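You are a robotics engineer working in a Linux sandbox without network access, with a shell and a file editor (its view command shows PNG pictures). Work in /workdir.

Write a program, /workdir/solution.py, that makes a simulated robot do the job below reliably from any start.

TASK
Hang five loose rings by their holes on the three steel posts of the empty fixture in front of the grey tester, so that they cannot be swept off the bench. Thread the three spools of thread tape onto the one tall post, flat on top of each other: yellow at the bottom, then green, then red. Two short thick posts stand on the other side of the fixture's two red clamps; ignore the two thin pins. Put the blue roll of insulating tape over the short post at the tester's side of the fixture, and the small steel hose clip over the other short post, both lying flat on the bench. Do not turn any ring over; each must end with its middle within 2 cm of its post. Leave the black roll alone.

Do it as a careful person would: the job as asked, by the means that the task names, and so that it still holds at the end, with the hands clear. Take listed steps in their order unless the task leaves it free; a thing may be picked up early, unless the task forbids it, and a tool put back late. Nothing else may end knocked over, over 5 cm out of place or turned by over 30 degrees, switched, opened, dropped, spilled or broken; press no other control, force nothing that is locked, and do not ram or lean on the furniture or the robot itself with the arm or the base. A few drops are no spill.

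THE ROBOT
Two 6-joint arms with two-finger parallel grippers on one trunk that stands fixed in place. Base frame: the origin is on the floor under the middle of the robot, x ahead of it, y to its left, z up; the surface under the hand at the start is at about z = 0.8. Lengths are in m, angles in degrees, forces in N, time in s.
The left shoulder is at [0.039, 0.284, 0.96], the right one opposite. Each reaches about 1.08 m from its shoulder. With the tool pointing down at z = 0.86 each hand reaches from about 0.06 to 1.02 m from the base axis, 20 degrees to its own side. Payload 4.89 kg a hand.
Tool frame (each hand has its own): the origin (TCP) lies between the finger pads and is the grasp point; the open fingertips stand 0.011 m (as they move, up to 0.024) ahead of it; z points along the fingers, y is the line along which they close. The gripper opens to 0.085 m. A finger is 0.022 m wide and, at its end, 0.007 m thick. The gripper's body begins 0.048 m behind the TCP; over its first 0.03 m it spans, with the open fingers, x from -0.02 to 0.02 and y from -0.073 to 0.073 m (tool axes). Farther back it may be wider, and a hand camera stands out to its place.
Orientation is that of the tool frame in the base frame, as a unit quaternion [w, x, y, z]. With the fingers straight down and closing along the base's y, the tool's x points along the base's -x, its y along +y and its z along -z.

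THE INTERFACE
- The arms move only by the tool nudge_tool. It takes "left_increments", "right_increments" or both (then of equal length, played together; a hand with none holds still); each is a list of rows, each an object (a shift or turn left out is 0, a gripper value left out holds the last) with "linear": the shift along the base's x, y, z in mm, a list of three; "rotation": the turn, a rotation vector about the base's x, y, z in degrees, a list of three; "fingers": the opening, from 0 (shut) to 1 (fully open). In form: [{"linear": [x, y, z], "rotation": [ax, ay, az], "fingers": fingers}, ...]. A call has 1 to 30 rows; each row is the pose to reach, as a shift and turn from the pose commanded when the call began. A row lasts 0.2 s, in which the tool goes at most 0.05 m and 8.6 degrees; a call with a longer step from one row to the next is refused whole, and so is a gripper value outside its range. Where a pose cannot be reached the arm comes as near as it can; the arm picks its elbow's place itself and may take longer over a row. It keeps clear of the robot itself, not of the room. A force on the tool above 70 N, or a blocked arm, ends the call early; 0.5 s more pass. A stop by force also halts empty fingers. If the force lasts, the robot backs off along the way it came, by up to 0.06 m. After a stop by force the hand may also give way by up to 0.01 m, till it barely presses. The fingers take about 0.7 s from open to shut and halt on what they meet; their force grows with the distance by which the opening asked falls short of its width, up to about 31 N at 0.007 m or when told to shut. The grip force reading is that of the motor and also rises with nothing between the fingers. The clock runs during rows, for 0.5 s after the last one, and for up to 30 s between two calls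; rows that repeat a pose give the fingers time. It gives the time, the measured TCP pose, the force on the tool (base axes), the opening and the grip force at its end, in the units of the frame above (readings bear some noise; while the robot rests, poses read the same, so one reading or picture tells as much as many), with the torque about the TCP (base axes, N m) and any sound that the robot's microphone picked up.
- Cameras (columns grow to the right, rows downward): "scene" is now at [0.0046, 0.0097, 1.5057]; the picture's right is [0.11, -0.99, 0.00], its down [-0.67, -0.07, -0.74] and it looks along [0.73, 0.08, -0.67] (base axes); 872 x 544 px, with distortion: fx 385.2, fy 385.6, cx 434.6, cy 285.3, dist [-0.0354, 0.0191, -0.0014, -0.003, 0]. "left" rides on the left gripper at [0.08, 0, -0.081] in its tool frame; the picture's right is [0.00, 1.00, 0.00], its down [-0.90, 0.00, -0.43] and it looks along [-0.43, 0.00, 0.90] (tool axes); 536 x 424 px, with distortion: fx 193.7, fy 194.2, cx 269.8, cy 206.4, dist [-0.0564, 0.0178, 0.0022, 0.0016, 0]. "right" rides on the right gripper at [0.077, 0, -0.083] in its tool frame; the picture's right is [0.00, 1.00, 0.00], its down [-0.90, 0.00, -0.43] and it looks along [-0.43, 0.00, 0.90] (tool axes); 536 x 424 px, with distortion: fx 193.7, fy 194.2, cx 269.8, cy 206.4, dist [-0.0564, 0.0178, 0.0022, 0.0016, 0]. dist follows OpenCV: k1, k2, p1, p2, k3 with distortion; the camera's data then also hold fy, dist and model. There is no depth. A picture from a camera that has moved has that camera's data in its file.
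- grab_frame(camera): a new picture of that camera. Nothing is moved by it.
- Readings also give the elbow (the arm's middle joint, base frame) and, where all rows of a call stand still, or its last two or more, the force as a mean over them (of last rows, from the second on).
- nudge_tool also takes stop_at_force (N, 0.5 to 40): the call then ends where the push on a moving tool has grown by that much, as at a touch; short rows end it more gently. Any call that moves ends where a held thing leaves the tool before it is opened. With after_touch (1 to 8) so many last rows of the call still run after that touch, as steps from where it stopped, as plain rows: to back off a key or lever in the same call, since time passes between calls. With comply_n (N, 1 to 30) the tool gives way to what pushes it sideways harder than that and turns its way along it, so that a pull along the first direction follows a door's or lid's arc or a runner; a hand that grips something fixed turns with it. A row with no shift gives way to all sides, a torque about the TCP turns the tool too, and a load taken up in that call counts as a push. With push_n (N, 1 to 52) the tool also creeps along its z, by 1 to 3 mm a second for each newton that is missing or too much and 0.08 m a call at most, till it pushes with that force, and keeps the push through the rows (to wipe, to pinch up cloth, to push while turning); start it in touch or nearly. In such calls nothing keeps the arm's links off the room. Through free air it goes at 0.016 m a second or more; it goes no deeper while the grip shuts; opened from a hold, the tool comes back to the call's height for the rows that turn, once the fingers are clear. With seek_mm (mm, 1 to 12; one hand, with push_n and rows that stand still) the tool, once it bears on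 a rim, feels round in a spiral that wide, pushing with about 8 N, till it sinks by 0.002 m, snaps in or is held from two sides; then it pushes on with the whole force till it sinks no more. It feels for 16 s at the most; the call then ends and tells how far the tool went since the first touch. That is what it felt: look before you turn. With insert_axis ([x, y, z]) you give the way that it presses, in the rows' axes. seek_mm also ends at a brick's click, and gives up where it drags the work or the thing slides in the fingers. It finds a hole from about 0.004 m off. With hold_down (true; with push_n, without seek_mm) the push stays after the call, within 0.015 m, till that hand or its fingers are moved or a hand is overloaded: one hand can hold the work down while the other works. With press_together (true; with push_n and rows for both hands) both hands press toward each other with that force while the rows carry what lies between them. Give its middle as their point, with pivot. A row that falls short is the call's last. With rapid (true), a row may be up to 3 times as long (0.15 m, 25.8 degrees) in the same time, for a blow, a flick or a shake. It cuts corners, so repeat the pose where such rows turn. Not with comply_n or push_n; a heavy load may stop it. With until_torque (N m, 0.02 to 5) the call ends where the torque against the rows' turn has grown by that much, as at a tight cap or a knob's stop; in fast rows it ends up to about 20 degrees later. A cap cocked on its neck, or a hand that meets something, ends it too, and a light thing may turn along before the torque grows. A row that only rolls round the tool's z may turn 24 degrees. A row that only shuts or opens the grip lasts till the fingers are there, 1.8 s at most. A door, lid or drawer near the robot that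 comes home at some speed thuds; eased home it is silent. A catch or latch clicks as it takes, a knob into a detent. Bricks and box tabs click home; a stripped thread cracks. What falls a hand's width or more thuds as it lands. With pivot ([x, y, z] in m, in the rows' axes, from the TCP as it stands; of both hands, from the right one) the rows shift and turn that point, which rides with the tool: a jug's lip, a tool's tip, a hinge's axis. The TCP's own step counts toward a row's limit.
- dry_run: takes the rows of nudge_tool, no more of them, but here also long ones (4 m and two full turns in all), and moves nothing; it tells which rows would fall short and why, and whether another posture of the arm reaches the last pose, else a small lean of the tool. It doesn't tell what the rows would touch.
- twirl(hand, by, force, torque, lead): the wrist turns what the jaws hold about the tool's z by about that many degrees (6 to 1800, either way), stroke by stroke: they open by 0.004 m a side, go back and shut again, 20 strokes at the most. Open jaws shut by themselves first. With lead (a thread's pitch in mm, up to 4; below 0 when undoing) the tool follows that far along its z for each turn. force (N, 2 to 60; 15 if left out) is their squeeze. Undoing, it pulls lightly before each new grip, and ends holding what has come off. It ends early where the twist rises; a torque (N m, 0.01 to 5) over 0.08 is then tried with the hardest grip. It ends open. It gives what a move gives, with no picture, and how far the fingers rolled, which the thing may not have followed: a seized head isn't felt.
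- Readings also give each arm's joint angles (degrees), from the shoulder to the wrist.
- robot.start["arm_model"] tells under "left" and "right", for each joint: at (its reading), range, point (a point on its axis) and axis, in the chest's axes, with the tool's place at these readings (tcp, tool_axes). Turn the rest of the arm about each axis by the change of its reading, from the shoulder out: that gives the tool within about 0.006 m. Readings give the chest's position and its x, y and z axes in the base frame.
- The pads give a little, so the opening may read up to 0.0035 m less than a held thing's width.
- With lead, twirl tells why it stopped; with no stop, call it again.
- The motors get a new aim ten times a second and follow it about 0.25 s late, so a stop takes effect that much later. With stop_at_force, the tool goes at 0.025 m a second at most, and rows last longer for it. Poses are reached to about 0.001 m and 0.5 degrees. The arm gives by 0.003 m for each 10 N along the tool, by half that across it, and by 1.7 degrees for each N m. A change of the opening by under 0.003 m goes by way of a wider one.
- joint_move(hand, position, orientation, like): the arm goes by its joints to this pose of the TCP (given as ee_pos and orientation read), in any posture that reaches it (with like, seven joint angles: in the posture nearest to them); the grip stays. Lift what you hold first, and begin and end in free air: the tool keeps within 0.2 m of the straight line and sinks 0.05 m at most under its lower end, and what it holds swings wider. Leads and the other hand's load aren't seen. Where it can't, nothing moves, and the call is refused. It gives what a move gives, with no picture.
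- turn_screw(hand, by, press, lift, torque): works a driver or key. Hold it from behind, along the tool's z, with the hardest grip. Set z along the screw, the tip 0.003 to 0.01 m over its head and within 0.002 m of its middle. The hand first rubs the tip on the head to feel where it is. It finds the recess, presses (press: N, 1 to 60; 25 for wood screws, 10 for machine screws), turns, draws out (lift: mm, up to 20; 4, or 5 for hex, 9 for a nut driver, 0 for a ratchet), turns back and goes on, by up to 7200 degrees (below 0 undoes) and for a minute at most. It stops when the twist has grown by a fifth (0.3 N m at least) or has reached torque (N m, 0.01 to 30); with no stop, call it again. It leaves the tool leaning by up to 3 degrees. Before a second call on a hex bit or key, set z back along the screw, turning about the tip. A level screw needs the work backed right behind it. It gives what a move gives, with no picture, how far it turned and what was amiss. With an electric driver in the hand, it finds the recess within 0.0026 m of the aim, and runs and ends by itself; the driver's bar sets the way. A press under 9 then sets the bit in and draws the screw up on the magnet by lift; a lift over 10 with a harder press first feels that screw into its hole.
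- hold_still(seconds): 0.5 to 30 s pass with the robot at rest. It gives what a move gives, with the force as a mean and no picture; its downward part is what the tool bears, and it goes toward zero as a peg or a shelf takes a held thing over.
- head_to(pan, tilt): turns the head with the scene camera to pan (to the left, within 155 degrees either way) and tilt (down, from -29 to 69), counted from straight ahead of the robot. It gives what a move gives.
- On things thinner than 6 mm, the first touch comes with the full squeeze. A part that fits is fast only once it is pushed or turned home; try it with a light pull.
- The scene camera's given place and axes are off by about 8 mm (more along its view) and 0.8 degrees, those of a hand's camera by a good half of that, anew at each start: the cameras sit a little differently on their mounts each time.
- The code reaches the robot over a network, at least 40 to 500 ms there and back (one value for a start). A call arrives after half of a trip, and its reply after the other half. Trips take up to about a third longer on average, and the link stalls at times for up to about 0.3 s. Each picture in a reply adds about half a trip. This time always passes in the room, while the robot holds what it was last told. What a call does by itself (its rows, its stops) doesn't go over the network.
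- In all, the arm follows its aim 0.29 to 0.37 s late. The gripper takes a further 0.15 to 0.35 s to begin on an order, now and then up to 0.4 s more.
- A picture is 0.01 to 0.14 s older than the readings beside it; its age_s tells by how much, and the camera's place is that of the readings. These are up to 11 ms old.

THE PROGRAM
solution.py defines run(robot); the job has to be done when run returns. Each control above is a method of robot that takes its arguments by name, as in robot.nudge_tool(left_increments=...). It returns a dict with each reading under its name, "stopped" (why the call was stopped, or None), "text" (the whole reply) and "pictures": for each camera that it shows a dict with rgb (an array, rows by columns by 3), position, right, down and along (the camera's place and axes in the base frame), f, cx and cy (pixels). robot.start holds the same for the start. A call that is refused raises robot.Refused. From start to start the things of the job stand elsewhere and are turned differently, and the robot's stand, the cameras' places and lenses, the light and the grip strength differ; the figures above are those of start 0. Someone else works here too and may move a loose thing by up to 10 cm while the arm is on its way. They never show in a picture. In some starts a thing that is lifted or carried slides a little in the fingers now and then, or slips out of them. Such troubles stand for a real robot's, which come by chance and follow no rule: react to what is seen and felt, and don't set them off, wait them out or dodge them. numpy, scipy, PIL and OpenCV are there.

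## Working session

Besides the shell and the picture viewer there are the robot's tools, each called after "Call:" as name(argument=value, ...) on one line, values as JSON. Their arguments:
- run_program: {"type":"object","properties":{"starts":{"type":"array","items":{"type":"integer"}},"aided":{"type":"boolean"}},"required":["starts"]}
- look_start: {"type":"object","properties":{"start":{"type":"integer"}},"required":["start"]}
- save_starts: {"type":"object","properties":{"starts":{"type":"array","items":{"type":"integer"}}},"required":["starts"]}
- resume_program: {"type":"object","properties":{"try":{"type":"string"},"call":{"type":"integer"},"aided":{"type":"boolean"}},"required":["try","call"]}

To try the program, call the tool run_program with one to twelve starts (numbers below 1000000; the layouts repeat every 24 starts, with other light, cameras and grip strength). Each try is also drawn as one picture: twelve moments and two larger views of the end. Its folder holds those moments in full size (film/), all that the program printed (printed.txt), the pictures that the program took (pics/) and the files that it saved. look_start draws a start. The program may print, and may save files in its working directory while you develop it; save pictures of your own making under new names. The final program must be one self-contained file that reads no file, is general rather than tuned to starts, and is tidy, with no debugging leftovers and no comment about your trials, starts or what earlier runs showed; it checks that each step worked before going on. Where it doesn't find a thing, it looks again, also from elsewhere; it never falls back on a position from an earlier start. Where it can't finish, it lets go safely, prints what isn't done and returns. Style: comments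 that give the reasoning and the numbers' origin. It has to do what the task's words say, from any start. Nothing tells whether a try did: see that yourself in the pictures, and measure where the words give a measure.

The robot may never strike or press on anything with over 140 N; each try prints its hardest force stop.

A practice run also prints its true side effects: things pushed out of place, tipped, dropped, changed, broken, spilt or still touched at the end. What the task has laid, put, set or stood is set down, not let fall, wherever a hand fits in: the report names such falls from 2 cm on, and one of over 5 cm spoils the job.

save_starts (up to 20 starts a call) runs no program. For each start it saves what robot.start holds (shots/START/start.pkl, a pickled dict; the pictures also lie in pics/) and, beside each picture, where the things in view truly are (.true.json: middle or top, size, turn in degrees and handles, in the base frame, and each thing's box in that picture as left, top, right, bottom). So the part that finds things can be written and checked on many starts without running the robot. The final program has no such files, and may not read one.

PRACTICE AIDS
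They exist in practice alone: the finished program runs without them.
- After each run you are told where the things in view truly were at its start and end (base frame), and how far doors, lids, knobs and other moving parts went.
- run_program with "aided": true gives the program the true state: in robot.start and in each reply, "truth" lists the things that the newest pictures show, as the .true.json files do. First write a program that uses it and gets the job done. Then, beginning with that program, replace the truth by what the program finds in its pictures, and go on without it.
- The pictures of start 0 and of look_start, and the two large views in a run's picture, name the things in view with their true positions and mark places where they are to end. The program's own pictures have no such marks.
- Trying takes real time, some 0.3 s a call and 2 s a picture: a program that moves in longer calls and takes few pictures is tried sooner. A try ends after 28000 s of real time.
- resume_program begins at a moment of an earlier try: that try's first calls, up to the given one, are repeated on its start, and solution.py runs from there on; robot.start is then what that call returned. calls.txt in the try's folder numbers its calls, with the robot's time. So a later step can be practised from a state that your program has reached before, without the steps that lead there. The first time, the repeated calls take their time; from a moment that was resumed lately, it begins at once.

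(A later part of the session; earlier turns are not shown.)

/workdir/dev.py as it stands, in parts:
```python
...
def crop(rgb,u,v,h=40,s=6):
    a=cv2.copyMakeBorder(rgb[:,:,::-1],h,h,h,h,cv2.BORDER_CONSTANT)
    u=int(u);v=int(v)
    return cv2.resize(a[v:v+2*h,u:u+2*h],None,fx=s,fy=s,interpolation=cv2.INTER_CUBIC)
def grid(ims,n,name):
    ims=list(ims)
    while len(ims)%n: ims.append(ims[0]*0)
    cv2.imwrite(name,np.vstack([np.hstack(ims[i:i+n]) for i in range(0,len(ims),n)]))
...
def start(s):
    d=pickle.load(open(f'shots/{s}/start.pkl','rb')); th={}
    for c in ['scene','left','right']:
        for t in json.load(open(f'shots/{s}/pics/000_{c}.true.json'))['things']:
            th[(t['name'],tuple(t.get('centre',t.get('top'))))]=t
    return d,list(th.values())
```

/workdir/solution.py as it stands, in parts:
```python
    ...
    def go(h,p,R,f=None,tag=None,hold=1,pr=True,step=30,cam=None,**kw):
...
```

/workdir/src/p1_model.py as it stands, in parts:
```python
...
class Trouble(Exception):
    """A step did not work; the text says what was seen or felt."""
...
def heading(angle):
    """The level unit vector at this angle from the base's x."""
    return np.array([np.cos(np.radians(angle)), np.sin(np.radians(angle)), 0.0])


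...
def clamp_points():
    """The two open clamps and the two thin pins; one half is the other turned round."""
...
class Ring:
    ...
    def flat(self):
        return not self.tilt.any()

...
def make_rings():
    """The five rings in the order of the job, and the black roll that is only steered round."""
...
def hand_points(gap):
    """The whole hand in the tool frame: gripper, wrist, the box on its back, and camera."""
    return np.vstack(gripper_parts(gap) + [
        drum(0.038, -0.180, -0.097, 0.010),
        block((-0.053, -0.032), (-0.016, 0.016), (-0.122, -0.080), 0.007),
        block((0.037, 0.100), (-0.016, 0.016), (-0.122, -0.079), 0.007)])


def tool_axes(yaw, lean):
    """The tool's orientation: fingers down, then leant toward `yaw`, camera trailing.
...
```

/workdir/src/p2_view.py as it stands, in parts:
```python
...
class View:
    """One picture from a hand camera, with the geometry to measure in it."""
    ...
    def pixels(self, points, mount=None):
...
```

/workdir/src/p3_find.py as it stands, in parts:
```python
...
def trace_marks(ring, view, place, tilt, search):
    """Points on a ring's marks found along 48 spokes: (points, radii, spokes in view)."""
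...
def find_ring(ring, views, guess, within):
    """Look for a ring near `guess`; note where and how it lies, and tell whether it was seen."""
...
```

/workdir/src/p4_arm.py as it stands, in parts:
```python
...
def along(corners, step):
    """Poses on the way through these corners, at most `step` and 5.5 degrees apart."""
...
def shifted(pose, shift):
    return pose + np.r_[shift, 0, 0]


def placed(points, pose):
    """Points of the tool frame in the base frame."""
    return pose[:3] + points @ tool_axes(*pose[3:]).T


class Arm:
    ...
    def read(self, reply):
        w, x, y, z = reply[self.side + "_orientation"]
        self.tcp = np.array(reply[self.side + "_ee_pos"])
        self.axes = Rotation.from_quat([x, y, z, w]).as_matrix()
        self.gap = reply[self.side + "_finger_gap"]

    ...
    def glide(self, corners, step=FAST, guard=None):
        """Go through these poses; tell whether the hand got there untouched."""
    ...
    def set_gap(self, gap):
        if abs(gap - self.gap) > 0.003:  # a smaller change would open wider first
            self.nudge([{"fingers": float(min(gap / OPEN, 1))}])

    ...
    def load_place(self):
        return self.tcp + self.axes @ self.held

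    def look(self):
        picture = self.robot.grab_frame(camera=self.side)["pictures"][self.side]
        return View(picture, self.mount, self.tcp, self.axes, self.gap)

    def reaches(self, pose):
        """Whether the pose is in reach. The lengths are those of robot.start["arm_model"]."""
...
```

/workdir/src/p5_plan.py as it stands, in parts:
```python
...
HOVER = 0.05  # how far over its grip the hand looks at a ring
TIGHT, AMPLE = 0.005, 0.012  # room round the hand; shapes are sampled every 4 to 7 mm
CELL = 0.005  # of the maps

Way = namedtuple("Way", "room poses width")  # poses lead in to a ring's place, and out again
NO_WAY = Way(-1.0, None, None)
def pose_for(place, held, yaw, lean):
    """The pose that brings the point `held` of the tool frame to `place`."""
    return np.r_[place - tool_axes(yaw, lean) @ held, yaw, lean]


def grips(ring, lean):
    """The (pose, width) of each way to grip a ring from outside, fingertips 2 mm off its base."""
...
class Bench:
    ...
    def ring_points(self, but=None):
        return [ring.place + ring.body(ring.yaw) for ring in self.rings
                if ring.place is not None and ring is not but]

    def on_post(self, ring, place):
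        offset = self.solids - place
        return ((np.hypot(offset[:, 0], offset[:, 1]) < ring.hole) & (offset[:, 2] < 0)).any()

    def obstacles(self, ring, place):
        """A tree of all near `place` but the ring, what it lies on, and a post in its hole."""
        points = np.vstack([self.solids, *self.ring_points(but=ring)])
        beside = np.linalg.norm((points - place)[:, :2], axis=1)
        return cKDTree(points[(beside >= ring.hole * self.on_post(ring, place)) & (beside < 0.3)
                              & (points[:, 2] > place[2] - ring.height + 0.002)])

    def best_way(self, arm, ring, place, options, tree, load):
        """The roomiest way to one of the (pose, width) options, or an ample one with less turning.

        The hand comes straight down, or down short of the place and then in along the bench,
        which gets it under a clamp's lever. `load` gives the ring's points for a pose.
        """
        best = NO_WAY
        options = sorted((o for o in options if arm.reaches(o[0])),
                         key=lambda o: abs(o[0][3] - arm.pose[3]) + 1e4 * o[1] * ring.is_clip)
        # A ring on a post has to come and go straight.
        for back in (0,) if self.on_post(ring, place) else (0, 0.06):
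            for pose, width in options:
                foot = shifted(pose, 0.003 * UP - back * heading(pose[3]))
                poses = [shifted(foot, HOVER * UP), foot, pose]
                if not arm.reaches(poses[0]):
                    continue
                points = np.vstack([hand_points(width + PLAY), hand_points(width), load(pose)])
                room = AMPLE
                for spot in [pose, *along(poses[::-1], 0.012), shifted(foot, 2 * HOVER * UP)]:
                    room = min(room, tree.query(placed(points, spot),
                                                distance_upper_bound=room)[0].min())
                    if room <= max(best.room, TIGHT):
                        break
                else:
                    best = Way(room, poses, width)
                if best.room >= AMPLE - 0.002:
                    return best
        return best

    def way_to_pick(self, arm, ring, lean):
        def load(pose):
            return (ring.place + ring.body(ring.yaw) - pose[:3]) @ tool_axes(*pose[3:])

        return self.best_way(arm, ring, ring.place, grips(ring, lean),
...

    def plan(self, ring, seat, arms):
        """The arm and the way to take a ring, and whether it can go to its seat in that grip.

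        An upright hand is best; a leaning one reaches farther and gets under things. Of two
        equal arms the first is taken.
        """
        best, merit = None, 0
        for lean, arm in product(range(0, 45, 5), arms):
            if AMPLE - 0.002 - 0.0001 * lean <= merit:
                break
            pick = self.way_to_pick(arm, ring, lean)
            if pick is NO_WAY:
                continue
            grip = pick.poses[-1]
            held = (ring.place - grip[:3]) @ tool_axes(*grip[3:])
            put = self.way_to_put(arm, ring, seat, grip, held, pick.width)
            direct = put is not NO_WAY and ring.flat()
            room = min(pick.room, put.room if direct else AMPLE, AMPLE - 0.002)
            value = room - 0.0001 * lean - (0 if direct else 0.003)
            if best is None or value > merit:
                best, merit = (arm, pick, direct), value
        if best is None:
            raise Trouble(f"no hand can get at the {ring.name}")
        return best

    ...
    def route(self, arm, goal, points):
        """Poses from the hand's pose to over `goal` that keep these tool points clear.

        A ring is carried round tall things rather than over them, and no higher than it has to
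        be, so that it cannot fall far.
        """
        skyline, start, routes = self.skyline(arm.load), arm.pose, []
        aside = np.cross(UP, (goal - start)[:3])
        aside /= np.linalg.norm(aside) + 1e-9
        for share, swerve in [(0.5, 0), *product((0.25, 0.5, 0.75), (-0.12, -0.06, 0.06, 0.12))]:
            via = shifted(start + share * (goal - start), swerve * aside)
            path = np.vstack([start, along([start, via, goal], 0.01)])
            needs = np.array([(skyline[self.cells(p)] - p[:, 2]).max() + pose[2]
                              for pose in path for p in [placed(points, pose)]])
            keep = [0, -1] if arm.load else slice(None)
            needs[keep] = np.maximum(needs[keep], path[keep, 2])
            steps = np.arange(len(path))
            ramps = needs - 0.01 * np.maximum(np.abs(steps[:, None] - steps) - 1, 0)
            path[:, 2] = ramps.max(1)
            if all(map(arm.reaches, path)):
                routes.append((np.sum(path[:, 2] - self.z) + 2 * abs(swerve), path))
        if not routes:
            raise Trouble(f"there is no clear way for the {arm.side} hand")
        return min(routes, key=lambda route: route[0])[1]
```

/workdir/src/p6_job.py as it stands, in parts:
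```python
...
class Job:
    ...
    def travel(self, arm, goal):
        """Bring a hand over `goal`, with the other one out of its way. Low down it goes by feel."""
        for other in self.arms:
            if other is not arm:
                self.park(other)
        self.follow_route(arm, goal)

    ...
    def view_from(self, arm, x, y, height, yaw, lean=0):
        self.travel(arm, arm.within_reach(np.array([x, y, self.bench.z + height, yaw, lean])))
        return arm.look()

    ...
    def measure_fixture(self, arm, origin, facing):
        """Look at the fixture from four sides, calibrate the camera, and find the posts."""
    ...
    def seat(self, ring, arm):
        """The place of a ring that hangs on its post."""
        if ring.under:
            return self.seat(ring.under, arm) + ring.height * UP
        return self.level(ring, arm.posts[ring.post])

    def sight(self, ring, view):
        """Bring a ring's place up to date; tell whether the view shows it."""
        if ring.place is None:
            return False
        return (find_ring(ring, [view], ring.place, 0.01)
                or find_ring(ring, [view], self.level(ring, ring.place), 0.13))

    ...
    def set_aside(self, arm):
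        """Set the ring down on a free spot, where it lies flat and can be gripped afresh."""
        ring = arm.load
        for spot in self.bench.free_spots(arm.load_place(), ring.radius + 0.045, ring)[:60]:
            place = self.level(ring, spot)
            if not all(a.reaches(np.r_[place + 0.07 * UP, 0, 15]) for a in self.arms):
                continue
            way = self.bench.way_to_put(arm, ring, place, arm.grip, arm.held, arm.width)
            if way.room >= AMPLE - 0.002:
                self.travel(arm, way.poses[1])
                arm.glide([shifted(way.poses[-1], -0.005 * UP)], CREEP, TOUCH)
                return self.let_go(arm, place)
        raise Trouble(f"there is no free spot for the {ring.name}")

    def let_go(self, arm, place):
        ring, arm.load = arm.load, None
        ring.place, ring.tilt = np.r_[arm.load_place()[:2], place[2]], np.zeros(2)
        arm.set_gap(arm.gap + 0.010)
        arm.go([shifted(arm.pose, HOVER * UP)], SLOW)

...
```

```bash
cd /workdir; python3 - <<'E'
p='src/p5_plan.py'; s=open(p).read()
a=s.index('    def obstacles'); b=s.index('    def plan(')
s=s[:a]+'''    def obstacles(self, ring, place):
        """All that is near `place` but the ring, what it lies on, and a post in its hole."""
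        points = np.vstack([self.solids, *self.ring_points(but=ring)])
        beside = np.linalg.norm((points - place)[:, :2], axis=1)
        return points[(beside >= ring.hole * self.on_post(ring, place)) & (beside < 0.3)
                      & (points[:, 2] > place[2] - ring.height + 0.002)]

    def best_way(self, arm, ring, place, options, picking):
        """The roomiest way to one of the options, or an ample one with less turning.

        An option is a pose, the width that is gripped, and the ring's points in the tool frame.
        The hand comes straight down, or down short of the place and then in along the bench,
        which gets it under a clamp's lever.
        """
        things = self.obstacles(ring, place)
        for_hand = for_ring = cKDTree(things)
        if picking:  # what the ring touches already does not keep it from being taken away
            apart = cKDTree(place + ring.body(ring.yaw)).query(things)[0]
            for_ring = cKDTree(things[apart > 0.008])
        options = sorted((option for option in options if arm.reaches(option[0])),
                         key=lambda option: (option[1], abs(option[0][3] - arm.pose[3])))
        best = NO_WAY
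        for back in (0,) if self.on_post(ring, place) else (0, 0.06):
            for pose, width, body in options:
                foot = shifted(pose, 0.003 * UP - back * heading(pose[3]))
                poses, room = [shifted(foot, HOVER * UP), foot, pose], AMPLE
                hand = np.vstack([hand_points(width + PLAY), hand_points(width)])
                for spot in [pose, *along(poses[::-1], 0.012), shifted(foot, 2 * HOVER * UP)]:
                    for tree, points, bonus in ((for_hand, hand, 0), (for_ring, body, 0.002)):
                        near = tree.query(placed(points, spot), distance_upper_bound=AMPLE)[0]
                        room = min(room, near.min() + bonus)
                    if room <= max(best.room, TIGHT):
                        break
                if room > max(best.room, TIGHT) and arm.reaches(poses[0]):
                    best = Way(room, poses, width)
                if best.room == AMPLE:
                    return best
        return best

    def way_to_pick(self, arm, ring, lean):
        body = ring.place + ring.body(ring.yaw)
        options = [(pose, width, (body - pose[:3]) @ tool_axes(*pose[3:]))
                   for pose, width in grips(ring, lean)]
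        return self.best_way(arm, ring, ring.place, options, picking=True)

    def way_to_put(self, arm, ring, place, grip, held, width):
        """The way to bring a ring that was taken at the pose `grip` to `place`."""
        body = held + ring.body(ring.yaw) @ tool_axes(*grip[3:])
        options = [(pose_for(place, held, yaw, grip[4]), width, body)
                   for yaw in range(-220, 221, 10)]
        return self.best_way(arm, ring, place, options, picking=False)

'''+s[b:]
s=s.replace("TIGHT, AMPLE = 0.005, 0.012","TIGHT, AMPLE = 0.005, 0.010")
a=s.index('        best, merit = None, 0'); b=s.index('        if best is None:\n            raise')
s=s[:a]+'''        best, merit = None, -1
        for lean, arm in product(range(0, 55, 5), arms):
            drawback = 0.0001 * lean + 0.001 * arms.index(arm)  # counted as lost room
            pick = self.way_to_pick(arm, ring, lean) if AMPLE - drawback > merit else NO_WAY
            if pick is NO_WAY:
                continue
            grip = pick.poses[-1]
            held = (ring.place - grip[:3]) @ tool_axes(*grip[3:])
            put = self.way_to_put(arm, ring, seat, grip, held, pick.width)
            direct = put is not NO_WAY and ring.flat()
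            value = (min(pick.room, put.room) if direct else pick.room - 0.003) - drawback
            if value > merit:
                best, merit = (arm, pick, direct), value
'''+s[b:]
s=s.replace("""An upright hand is best; a leaning one reaches farther and gets under things. Of two
        equal arms the first is taken.""","""An upright hand and the first arm are best; a leaning hand reaches farther and gets
        under things.""")
s=s.replace("product((0.25, 0.5, 0.75), (-0.12, -0.06, 0.06, 0.12))]","product((0, 0.25, 0.5, 0.75), SWERVES)]")
s=s.replace("CELL = 0.005  # of the maps\n","CELL = 0.005  # of the maps\nSWERVES = (-0.18, -0.12, -0.06, 0.06, 0.12, 0.18)\n")
open(p,'w').write(s)
p='src/p6_job.py'; s=open(p).read()
s=s.replace("way.room >= AMPLE - 0.002","way.room == AMPLE")
open(p,'w').write(s)
E
python3 t8.py 0 2 4 5 11 14 16 17 23 | tail -9
```

```text
0 l y-30 l0 r10 >y-30 r10 h28/65 | l y-30 l0 r10 >y-30 r10 h65/74 | l y-60 l15 r10 back >y-60 r10 h38/65 | r y0 l10 r10 >y20 r10 h28/31 | r y37 l0 r10 >y-100 r10 h28/42 7
2 l y0 l0 r10 >y0 r10 h29/65 | l y0 l0 r10 >y0 r10 h28/65 | l y0 l0 r10 >y0 r10 h30/65 | r y0 l5 r10 >y30 r10 h28/30 | r y-36 l0 r10 >y-100 r10 h28/42 6
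4 l y0 l0 r10 >y0 r10 h28/65 | l y0 l0 r10 >y0 r10 h29/65 | r y-10 l40 r6 back >y-10 r10 h60/90 | r y-10 l0 r10 >y30 r10 h28/30 | r y78 l0 r10 >y80 r10 h28/42 10
5 l y0 l0 r10 >y0 r10 h28/65 | l y0 l0 r10 >y0 r10 h28/65 | l y-20 l0 r10 >y-20 r10 h58/65 | r y0 l10 r10 >y20 r10 h28/30 | r y-25 l0 r10 >y-100 r10 h28/42 5
11 l y0 l0 r10 >y0 r10 h29/65 | l y0 l0 r10 >y0 r10 h30/65 | l y60 l20 r10 back >y60 r10 h65/75 | r y0 l0 r10 >y30 r10 h28/30 | r y-49 l0 r10 >y-100 r10 h30/42 7
14 l y0 l0 r10 >y0 r10 h28/65 | l y0 l0 r10 >y0 r10 h28/65 | l y-10 l5 r10 back >y-10 r10 h28/65 | r y0 l0 r10 >y30 r10 h28/30 | r y118 l0 r10 w26 >y100 r10 h28/42 5
16 l y0 l0 r10 >y0 r10 h29/65 | l y0 l0 r10 >y0 r10 h29/65 | l y60 l0 r10 >y60 r10 h84/102 | r y0 l5 r10 >y30 r10 h28/30 | r y87 l0 r10 >y80 r10 h28/42 5
17 l y0 l0 r10 >y0 r10 h29/65 | l y0 l0 r10 >y0 r10 h28/65 | l y20 l0 r10 >y20 r10 h99/104 | r y0 l10 r10 >y20 r10 h28/30 | r y-22 l0 r10 >y-100 r10 h28/42 7
23 l y0 l0 r10 >y0 r10 h30/65 | l y0 l0 r10 >y0 r10 h28/65 | l y0 l0 r10 >y0 r10 h30/65 | r y0 l0 r10 >y30 r10 h28/30 | r y-91 l15 r9 >y-90 r8 h40/120 10
```

```bash
cd /workdir; cat > src/z_debug.py <<'E'

# ---- development-only logging
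import time as _time, pickle as _pickle, traceback as _tb
np.set_printoptions(suppress=True, precision=4, linewidth=200)
_V, _T0, _F, _RT = [], _time.time(), [None], [0]
def _log(*a):
    if _F[0] is None: _F[0] = open("dbg.txt", "w")
    print("%4.0f %4.0f" % (_time.time() - _T0, _RT[0]), *a, file=_F[0], flush=True)
def _wrap(owner, name, after):
    f = owner[name] if isinstance(owner, dict) else getattr(owner, name)
    def g(*a, **k):
        r = f(*a, **k); after(r, *a, **k); return r
    if isinstance(owner, dict): owner[name] = g
    else: setattr(owner, name, g)
def _look(v, arm):
    v.n = len(_V); _V.append((dict(v.picture, rgb=cv2.imencode(".png", v.picture["rgb"])[1]), v.mount, v.tcp, v.axes, v.gap)); _log("look", v.n, arm.side, arm.pose.round(3))
_wrap(Arm, "look", _look)
def _read(r, arm, reply):
    _RT[0] = reply["t"]
    if reply.get("stopped"): _log("  stop", arm.side, arm.tcp, reply[arm.side + "_ft_force"], arm.gap, reply["stopped"][:90])
    for l in reply.get("text", "").splitlines():
        if "sound" in l.lower(): _log("  ", l[:120])
_wrap(Arm, "read", _read)
_fits = []
_wrap(globals(), "fit_ring", lambda r, ring, views, guess, freedom=FLAT, tilt=0: _fits.append("%s%.2f" % ("F" if freedom is FLAT else "L", r[2]) + ("" if freedom is FLAT else "(z%.0f t%.0f)" % ((r[0][2] - guess[2]) * 1000, np.degrees(np.linalg.norm(r[1]))))))
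def _fs():
    s = " ".join(_fits[:10]); _fits.clear(); return s
def _fr(r, ring, views, guess, within):
    s = _fs()
    if r or ring is _W[0]: _log("  find", ring.name, within, r, ring.place, np.degrees(ring.tilt).round(), ring.yaw, s)
_W = [None]
_wrap(globals(), "find_ring", _fr)
_wrap(globals(), "find_fixture", lambda r, *a: _log("fixture", r))
_wrap(globals(), "calibrate", lambda r, v, m: _log("calibrate", r, v[0].mount[:3] * 1000, np.degrees(v[0].mount[3:])))
_wrap(globals(), "find_post", lambda r, v, g, w: _log("  post", r, None if r is None else (r - g) * 1000))
_wrap(Bench, "plan", lambda r, b, ring, *a: _log("plan", ring.name, r[0].side, r[1].poses[-1].round(3), "room %.0f w %.0f back %.0f" % (r[1].room * 1000, r[1].width * 1000, np.linalg.norm((r[1].poses[0] - r[1].poses[-1])[:2]) * 1000), r[2]))
_wrap(Bench, "route", lambda r, b, arm, *a: arm.load and _log("  route", len(r), "z", np.median(r[:, 2]).round(3), r[:, 2].max().round(3)))
_wrap(Job, "feel_bench", lambda r, job, *a: _log("bench", job.bench.z))
_wrap(Job, "pick", lambda r, job, arm, *a: _log("picked gap", arm.gap, "held", arm.held * 1000, _fs()))
_wrap(Job, "measure_load", lambda r, job, arm, v: _log("  load gap", arm.gap, "held", arm.held * 1000, _fs()))
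_lg = Job.let_go
def _let_go(job, arm, place):
    _log("let go off by", (arm.load_place() - place) * 1000); _lg(job, arm, place)
Job.let_go = _let_go
_hang = Job.hang
def _h(job, ring):
    _W[0] = ring; _log("=====", ring.name); _hang(job, ring); _log("hung" if ring.hung else "NOT HUNG", ring.name)
Job.hang = _h
_ti = Trouble.__init__
def _t(self, *a):
    _ti(self, *a); _log("TROUBLE", *a, _fs())
Trouble.__init__ = _t
_run = run
def run(robot):
    try: _run(robot)
    except Exception:
        _log(_tb.format_exc()); raise
    finally:
        _log("end"); _pickle.dump(_V, open("views.pkl", "wb"))
E
cat > build.sh <<'E'
#!/bin/sh
cd /workdir; cat src/p[1-6]*.py > solution.py; [ "$1" = dbg ] && cat src/z_debug.py >> solution.py; python3 -c "import solution" && wc -l solution.py; awk 'length>100' src/p*.py | head
E
chmod +x build.sh; ./build.sh dbg
```

```text
1279 solution.py
```

Call:
run_program(starts=[0])

```text
start 0: the program ran to its end; ended at 510 s after 146 calls; force stops 0; side effects: clip tipped; picture: runs/007_start0/film.png
truly, at the start (base frame, m): hose clip middle [0.695, -0.126, 0.804], turned 37.0 degrees; blue bench top top [0.96, 0.07, 0.8], turned -90.0 degrees; insulating tape middle [0.521, -0.113, 0.809], turned 59.0 degrees; thread tape spool middle [0.634, 0.164, 0.807], turned 113.0 degrees; thread tape spool middle [0.701, -0.034, 0.807], turned -154.0 degrees; thread tape spool middle [0.717, 0.077, 0.807], turned 125.0 degrees; insulating tape middle [0.62, 0.243, 0.809], turned -90.0 degrees; loose bypass pump outlet elbow middle [0.703, 0.321, 0.851], turned to 0.0 degrees (shut 0.0, open -90.0); test front clamp lever middle [0.745, 0.05, 0.851], turned to 42.0 degrees (shut 0.0, open 42.0); test front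 clamp arm middle [0.787, 0.05, 0.845], turned to 80.0 degrees (shut 0.0, open 80.0); loose bypass pump inlet elbow middle [0.827, 0.321, 0.851], turned to 0.0 degrees (shut 0.0, open -90.0); bypass pump middle [0.765, 0.405, 0.847], turned -90.0 degrees; pressure switch pump middle [0.764, -0.341, 0.847], turned -90.0 degrees; loose switch pump outlet elbow middle [0.703, -0.414, 0.851], turned to 0.0 degrees (shut 0.0, open -90.0); long brass hose barb middle [0.696, -0.443, 0.851], turned 90.0 degrees; loose bypass pump connector middle [0.873, 0.358, 0.807], turned -86.0 degrees
truly, at the end (base frame, m): hose clip middle [0.821, 0.011, 0.813], turned 75.0 degrees; blue bench top top [0.96, 0.07, 0.8], turned -90.0 degrees; insulating tape middle [0.904, -0.004, 0.809], turned 89.0 degrees; thread tape spool middle [0.84, 0.148, 0.807], turned 114.0 degrees; thread tape spool middle [0.84, 0.148, 0.822], turned -153.0 degrees; thread tape spool middle [0.841, 0.147, 0.837], turned 127.0 degrees; red pump lead middle [0.527, 0.671, 0.806]; black pump lead middle [0.533, 0.675, 0.806]; bay five front clamp lever middle [0.46, 0.812, 0.857], turned to -0.0 degrees (shut 0.0, open 42.0); bay five front clamp arm middle [0.487, 0.812, 0.824], turned to 0.0 degrees (shut 0.0, open 80.0); long brass hose barb middle [0.696, -0.443, 0.851], turned 90.0 degrees; bay five pump connector middle [0.64, 0.649, 0.807], turned -13.0 degrees; loose switch pump outlet elbow middle [0.703, -0.414, 0.851], turned to 0.0 degrees (shut 0.0, open -90.0)
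truly, parts that move: loose bypass pump outlet elbow turns from 0 (shut) to -90 (open) degrees: 0 at the start, 0 to 0 on the way, 0 at the end; test front clamp lever turns from 0 (shut) to 42 (open) degrees: 42 at the start, 42 to 42 on the way, 42 at the end; test front clamp arm turns from 0 (shut) to 80 (open) degrees: 80 at the start, 80 to 80 on the way, 80 at the end; loose bypass pump inlet elbow turns from 0 (shut) to -90 (open) degrees: 0 at the start, 0 to 0 on the way, 0 at the end; loose switch pump outlet elbow turns from 0 (shut) to -90 (open) degrees: 0 at the start, 0 to 0 on the way, 0 at the end; test rear clamp arm turns from 0 (shut) to 80 (open) degrees: 80 at the start, 80 to 80 on the way, 80 at the end; test rear clamp lever turns from 0 (shut) to 42 (open) degrees: 42 at the start, 42 to 42 on the way, 42 at the end; voltage dial turns from 0 (shut) to 240 (open) degrees: 0 at the start, 0 to 0 on the way, 0 at the end
hose clip: no hand can get at the hose clip
hose clip: no hand can get at the hose clip
hose clip: no hand can get at the hose clip
hose clip: no hand can get at the hose clip
hose clip: no hand can get at the hose clip
hose clip: no hand can get at the hose clip
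hose clip: no hand can get at the hose clip
Not hung: hose clip
```

```bash
cd /workdir; cut -c1-190 runs/007_start0/dbg.txt | grep -v 'look [0-9] \|look 1[0-5] '
```

```text
  36   53   stop right [ 0.5992 -0.0604  0.824 ] [0.4, -0.7, 0.6] 0.0 stopped in row 5 (right hand): the force on the tool changed by as much as was asked; the 
  38   57 bench 0.7998636479149832
  39   57 fixture [(array([0.854 , 0.052 , 0.7999]), np.float64(0.0)), (array([0.938 , 0.368 , 0.7999]), np.float64(27.5))]
  60   72 calibrate True [ 0.5978  5.5171 -1.505 ] [ 0.4554 -0.2984  0.3443]
  60   72   post [0.8402 0.1475 0.8549] [ 5.25 -2.5   0.  ]
  60   72   post [ 0.9052 -0.0027  0.8199] [ 7.25 -1.75  0.  ]
  61   72   post [ 0.8167 -0.003   0.8199] [ 6.75 -2.    0.  ]
  94  114 calibrate True [0.8787 8.9288 8.3525] [-0.3231  0.2336  0.0009]
  95  114   post [0.8402 0.148  0.8549] [ 5.25 -2.    0.  ]
  95  114   post [ 0.9055 -0.004   0.8199] [ 7.5 -3.   0. ]
  95  114   post [ 0.8165 -0.004   0.8199] [ 6.5 -3.   0. ]
  97  114   find yellow spool 0.42 True [0.6344 0.164  0.8149] [0. 0.] 0.0 F0.98
  98  114   find green spool 0.42 True [ 0.702  -0.0341  0.8149] [0. 0.] 0.0 F0.96
  99  114   find red spool 0.42 True [0.7176 0.0768 0.8149] [0. 0.] 0.0 F0.78 L0.81(z2 t1)
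 101  114   find blue roll 0.42 True [ 0.5218 -0.1132  0.8189] [0. 0.] 0.0 F0.96
 110  114   find hose clip 0.42 True [ 0.6954 -0.1279  0.8089] [0. 0.] 40.0 F0.92
 111  114   find black roll 0.42 True [0.6204 0.2429 0.8189] [0. 0.] 0.0 F0.96 F1.00
 117  114 ===== yellow spool
 118  114 plan yellow spool left [   0.634    0.164    0.822 -130.       0.   ] room 10 w 54 back 0 True
 134  155 look 16 left [   0.634    0.164    0.875 -129.989   -0.051]
 134  155   find red spool 0.01 True [0.7177 0.0768 0.8149] [0. 0.] 0.0 F0.98
 136  155   find black roll 0.01 True [0.6207 0.2431 0.8189] [0. 0.] 0.0 F0.54 L0.65(z0 t1) F0.54 L0.65(z0 t1)
 136  155   find yellow spool 0.01 True [0.6345 0.1639 0.8149] [0. 0.] 0.0 F0.94
 136  155 plan yellow spool left [   0.635    0.164    0.822 -130.       0.   ] room 10 w 54 back 0 True
 140  163 look 17 left [   0.634    0.164    0.822 -129.989    0.029]
 142  166 picked gap 0.0511 held [-0.1646 -0.0393  8.2294] F0.97
 143  166   route 23 z 0.851 0.888
 153  178 look 18 left [   0.84     0.148    0.886 -129.989   -0.017]
 153  178   load gap 0.0511 held [0.0585 0.2748 8.2271] F0.86 F0.83 F0.86
 163  192   stop left [0.8404 0.1479 0.8233] [0.7, 0.2, 0.3] 0.0511 stopped in row 25 (left hand): the force on the tool changed by as much as was asked; the 
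 163  192 let go off by [ 0.4191 -0.2763  0.2108]
 166  196 look 19 left [   0.84     0.148    0.873 -129.945    0.15 ]
 166  196   find red spool 0.01 True [0.7179 0.0774 0.8149] [0. 0.] 0.0 F1.00
 167  196   find black roll 0.01 True [0.6212 0.243  0.8189] [0. 0.] 0.0 F1.00
 167  196   find yellow spool 0.01 True [0.8407 0.1476 0.8149] [0. 0.] 0.0 F0.85
 167  196 hung yellow spool
 167  196 ===== green spool
 167  196 plan green spool left [   0.702   -0.034    0.822 -130.       0.   ] room 10 w 54 back 0 True
 176  212 look 20 left [   0.702   -0.034    0.875 -129.989   -0.04 ]
 177  212   find hose clip 0.01 True [ 0.6944 -0.128   0.8089] [0. 0.] 40.0 F1.00 F1.00
 177  212   find green spool 0.01 True [ 0.7015 -0.0341  0.8149] [0. 0.] 0.0 F0.94
 177  212 plan green spool left [   0.702   -0.034    0.822 -130.       0.   ] room 10 w 54 back 0 True
 181  219 look 21 left [   0.702   -0.034    0.822 -129.989   -0.04 ]
 183  222 picked gap 0.0499 held [0.1184 0.0201 7.7351] F0.97
 184  222   route 29 z 0.888 0.897
 196  237 look 22 left [   0.84     0.148    0.886 -129.989   -0.072]
 197  237   load gap 0.0499 held [0.2365 0.2651 7.7319] F0.74 F0.59 F0.70
 205  248   stop left [0.8398 0.1486 0.8377] [0.5, 0.3, 0.6] 0.0499 stopped in row 20 (left hand): the force on the tool changed by as much as was asked; the 
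 205  248 let go off by [-0.0874  0.6316  0.1049]
 208  252 look 23 left [   0.84     0.149    0.888 -129.945   -0.152]
 208  252   find red spool 0.01 True [0.7183 0.0775 0.8149] [0. 0.] 0.0 F1.00
 209  252   find black roll 0.01 True [0.6216 0.243  0.8189] [0. 0.] 0.0 F1.00
 209  252   find green spool 0.01 True [0.8405 0.1478 0.8299] [0. 0.] 0.0 F0.88
 209  252 hung green spool
 209  252 ===== red spool
 211  252 plan red spool left [  0.718   0.079   0.824 -70.     10.   ] room 10 w 54 back 60 True
 219  265 look 24 left [  0.697   0.136   0.877 -70.028  10.039]
 220  265   find red spool 0.01 True [0.7176 0.077  0.8149] [0. 0.] 0.0 F0.98
 222  265 plan red spool left [  0.717   0.079   0.824 -70.     10.   ] room 10 w 54 back 60 True
 229  279 look 25 left [  0.717   0.079   0.824 -70.028  10.039]
 233  285 picked gap 0.0514 held [-0.4418  0.0252  8.8498] F0.97
 233  285   route 17 z 0.868 0.889
 241  294 look 26 left [  0.84    0.15    0.887 -70.028  10.07 ]
 242  294   load gap 0.0514 held [0.2322 0.2957 8.0089] F0.96 F1.00 F0.74
 248  303   stop left [0.8402 0.1485 0.8538] [-0.7, -0.7, 0.1] 0.0514 stopped in row 14 (left hand): the force on the tool changed by as much as was asked; the 
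 248  303 let go off by [ 0.6142 -0.5241  1.0121]
 252  307 look 27 left [  0.84    0.149   0.904 -70.146  10.114]
 253  307   find red spool 0.01 True [0.8414 0.1466 0.8449] [0. 0.] 0.0 F0.97
 253  307 hung red spool
 253  307 ===== blue roll
 254  307 plan blue roll right [ 0.52  -0.113  0.822  0.    10.   ] room 10 w 62 back 0 True
 269  331 look 28 right [ 0.52  -0.113  0.875  0.004  9.997]
 270  331   find hose clip 0.01 True [ 0.6936 -0.1279  0.8089] [0. 0.] 44.0 F0.83
 270  331   find blue roll 0.01 True [ 0.5218 -0.113   0.8189] [0. 0.] 0.0 F0.71 L0.83(z1 t0) F0.71 L0.83(z1 t0)
 271  331 plan blue roll right [ 0.52  -0.113  0.822  0.    10.   ] room 10 w 62 back 0 True
 275  338 look 29 right [ 0.52  -0.113  0.822  0.004  9.997]
 277  340 picked gap 0.0621 held [-0.579  -0.0127  2.9769] F0.64
 278  340   route 41 z 0.85 0.853
 294  361 look 30 right [ 0.904 -0.003  0.85  30.05   9.995]
 294  361   load gap 0.0621 held [-1.2468 -0.2703  3.7177] F0.68 F0.66 F0.56 L0.62(z-1 t0)
 299  368   stop right [ 0.9031 -0.0042  0.822 ] [-0.2, -0.4, 0.0] 0.0621 stopped in row 24 (right hand): the force on the tool changed by as much as was asked; the
 299  368 let go off by [-0.3971 -0.7383 -0.3089]
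 302  372 look 31 right [ 0.903 -0.004  0.872 30.251  9.989]
 303  372   find blue roll 0.01 True [ 0.9043 -0.0039  0.8189] [0. 0.] 0.0 F0.82
 303  372 hung blue roll
 303  372 ===== hose clip
 303  372 plan hose clip right [ 0.691 -0.131  0.826 44.     0.   ] room 10 w 19 back 0 True
 311  387 look 32 right [ 0.691 -0.131  0.879 43.916  0.051]
 311  387   find black roll 0.01 True [0.6206 0.2395 0.8189] [0. 0.] 0.0 F0.98
 311  387   find hose clip 0.01 True [ 0.6947 -0.1281  0.8089] [0. 0.] 38.0 F1.00
 312  387 plan hose clip right [ 0.692 -0.131  0.826 38.     0.   ] room 10 w 19 back 0 True
 316  393 look 33 right [ 0.691 -0.13   0.826 37.984  0.007]
 318  396 picked gap 0.018 held [-3.7633  0.082  17.5426] F1.00
 319  396   route 27 z 0.854 0.868
 330  407 look 34 right [   0.817    0.001    0.868 -100.045    0.055]
 330  407   load gap 0.018 held [-11.8171   0.4545  29.1391] F0.62 F0.33 F0.20 L0.83(z-12 t8)
 330  407   post [ 0.8165 -0.0022  0.8199] [-0.25  0.75  0.  ]
 334  412   stop right [0.8179 0.009  0.8487] [0.4, 0.1, 0.3] 0.018 stopped in row 15 (right hand): the force on the tool changed by as much as was asked; the
 334  412 let go off by [-0.5529  0.1705 10.7485]
 338  417 look 35 right [   0.818    0.009    0.899 -100.228    0.153]
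 338  417   find hose clip 0.01 True [0.819  0.0088 0.8308] [-3. 64.] 64.0 F0.33 L0.71(z22 t64)
 340  417 plan hose clip right [  0.822   0.011   0.849 154.      5.   ] room 10 w 26 back 0 False
 350  433 look 36 right [  0.822   0.011   0.901 154.04    4.972]
 350  433   find hose clip 0.01 False [0.819  0.0088 0.8308] [-3. 64.] 64.0 F0.52 L0.58(z4 t12) F0.17 L0.35(z14 t38)
 352  433   find hose clip 0.13 False [0.819  0.0088 0.8308] [-3. 64.] 64.0 F0.58 F0.46 F0.54 F0.58 L0.52(z7 t15) F0.52 L0.65(z23 t10) F0.00 F0.00 F0.00
 370  460 look 37 left [  0.819  -0.022   0.952 -90.     -0.049]
 371  460   find hose clip 0.01 False [0.819  0.0088 0.8308] [-3. 64.] 64.0 F0.29 L0.46(z-3 t23)
 372  460   find hose clip 0.13 False [0.819  0.0088 0.8308] [-3. 64.] 64.0 F0.31 F0.23 L0.29(z6 t12)
 378  460   find hose clip 0.3 False [0.819  0.0088 0.8308] [-3. 64.] 64.0 F0.00 F0.00 L0.00(z0 t0) F0.00 F0.31 F0.00 F0.00 F0.00 F0.00 L0.00(z0 t0)
 387  473 look 38 left [ 0.847  0.019  0.95  19.985 -0.019]
 389  473   find hose clip 0.01 False [0.819  0.0088 0.8308] [-3. 64.] 64.0 F0.58 L0.62(z3 t20)
 390  473   find hose clip 0.13 False [0.819  0.0088 0.8308] [-3. 64.] 64.0 F0.38 F0.23 L0.50(z-24 t22) F0.35
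 400  473   find hose clip 0.3 True [0.901  0.0014 0.8089] [0. 0.] -152.0 F0.00 F0.58 F0.00 F0.00 F0.60 F0.00 F0.00 F0.00 F0.00 F0.00
 404  473 TROUBLE no hand can get at the hose clip 
 408  473 TROUBLE no hand can get at the hose clip 
 412  473 TROUBLE no hand can get at the hose clip 
 416  473 TROUBLE no hand can get at the hose clip 
 420  473 TROUBLE no hand can get at the hose clip 
 424  473 TROUBLE no hand can get at the hose clip 
 428  473 TROUBLE no hand can get at the hose clip 
 428  473 NOT HUNG hose clip
 443  510 end
```

```bash
cd /workdir; cat > lib.py <<'E'
import time,pickle,sys,glob
exec(''.join(open(f).read() for f in sorted(glob.glob('/workdir/src/p[1-6]*.py'))))
np.set_printoptions(suppress=True,precision=4,linewidth=200)
import dev
def load(run):
    f=glob.glob(f'/workdir/runs/{run}*/views.pkl')[0]
    return [View(dict(p,rgb=cv2.imdecode(p['rgb'],1)),m,t,a,g) for p,m,t,a,g in pickle.load(open(f,'rb'))]
def zoom(v,place,h=30,s=7,pts=None):
    u=v.pixels(np.asarray(place,float)); im=dev.crop(v.picture['rgb'],*u,h=h,s=s); o=u.astype(int)-h
    if pts is not None:
        for q in v.pixels(pts): cv2.circle(im,tuple(((q-o+.5)*s).astype(int)),1,(0,0,255),-1)
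    return im
def whole(v): return v.picture['rgb'][...,::-1]
E
python3 - <<'E'
from lib import *
V=load('007'); clip=make_rings()[4]
ims=[]
for i in (33,34,34,35,36,37,38):
    v=V[i]; p=v.tcp+v.axes@[-0.0037,0,0.0175] if i<35 else np.array([0.818,0.005,0.815])
    ims.append(zoom(v,p,pts=trace_marks(clip,v,p,(0,0),0.0035)[0] if len(ims)==2 else None))
v=V[31]; ims.append(zoom(v,[0.904,-0.004,0.819],h=70,s=3,pts=trace_marks(make_rings()[3],v,np.array([0.9043,-0.0039,0.8189]),(0,0),0.002)[0]))
dev.grid(ims,4,'v/a.png')
E
```

```text
(no output)
```

View /workdir/v/a.png

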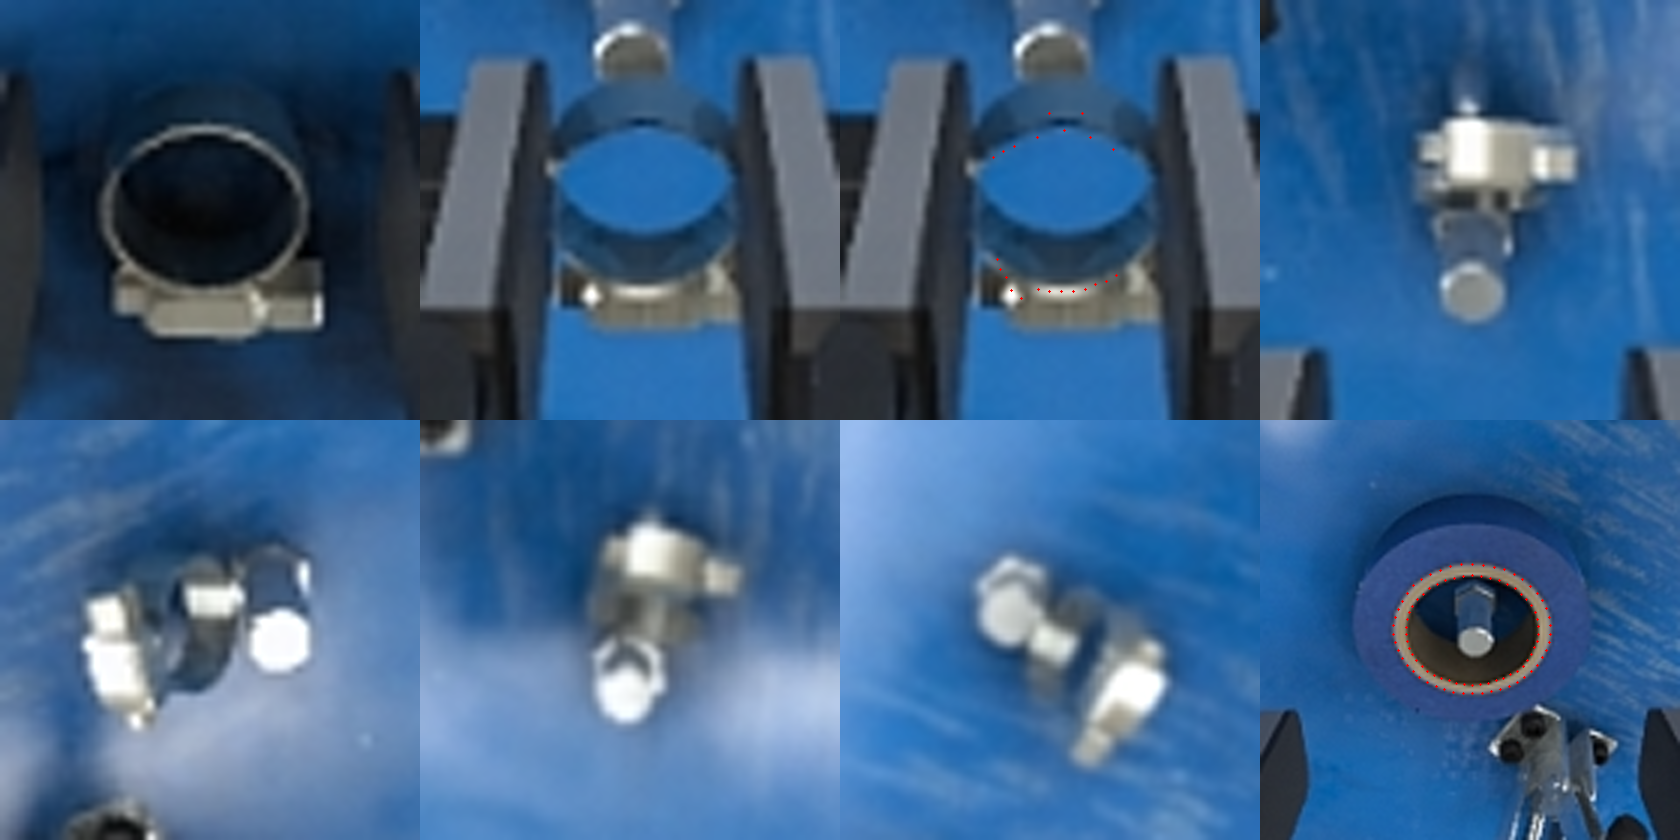

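```bash
cd /workdir; cat > src/x_exp1.py <<'E'

def run(robot):
    job = Job(robot); arm = job.arms[1]; clip = job.rings[4]
    th = robot.start["truth"]; th = th["things"] if isinstance(th, dict) else th
    c = [t for t in th if t["name"] == "hose clip"][0]
    F = np.r_[np.array([t for t in th if t["name"] == "blue bench top"][0]["top"][:2]) + (-.1, -.02), 0.8]
    job.measure_fixture(arm, F, 0)
    job.bench.solids = F + clamp_points()
    clip.place = np.r_[c["centre"][:2], 0.809]
    for yaw in (-140, -70, 0, 70, 140):
        v = job.view_from(arm, *clip.place[:2], 0.10, yaw); find_ring(clip, [v], clip.place, 0.03)
    way = job.bench.way_to_pick(arm, clip, 0)
    arm.set_gap(way.width + PLAY); job.travel(arm, way.poses[0]); arm.go([way.poses[0]]); job.sight(clip, arm.look())
    way = job.bench.way_to_pick(arm, clip, 0); job.pick(arm, clip, way); arm.look()
    for yaw in (-140, -70, 0, 70, 140):
        job.travel(arm, np.r_[F + (-0.14, -0.14, 0.055), yaw, 0]); arm.look()
    top = arm.posts["near"]
    def over(h, off=(0, 0, 0)): return pose_for(top + off + (clip.height + h) * UP, arm.held, 80, 0)
    job.travel(arm, over(0.008))
    for a in (80, 170, 260, 350):
        for d in (2, 3, 4):
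            off = d / 1000 * heading(a)
            arm.go([over(0.005, off)], SLOW, BUMP)
            arm.glide([over(-0.024, off)], CREEP, TOUCH)
            e = (arm.load_place() - top) * 1000
            _log("TEST", a, d, "off", e[:2].round(1), "underside", round(e[2] - 9 + 20, 1))
            arm.go([shifted(arm.pose, (top[2] + 0.015 - arm.load_place()[2]) * UP)], SLOW)
            if e[2] > 0: break
        arm.look()
    arm.go([over(0.005)], SLOW, BUMP); arm.glide([over(-0.024)], CREEP, TOUCH); arm.look()
    job.let_go(arm, job.seat(clip, arm)); arm.look()
    for yaw in (20, -60, -130):
        job.view_from(arm, *top[:2], 0.11, yaw)
_run = run
def run(robot):
    try: _run(robot)
    except Exception: _log(_tb.format_exc())
    finally: _pickle.dump(_V, open("views.pkl", "wb"))
E
./build.sh dbg; cat src/x_exp1.py >> solution.py
```

```text
1279 solution.py
```

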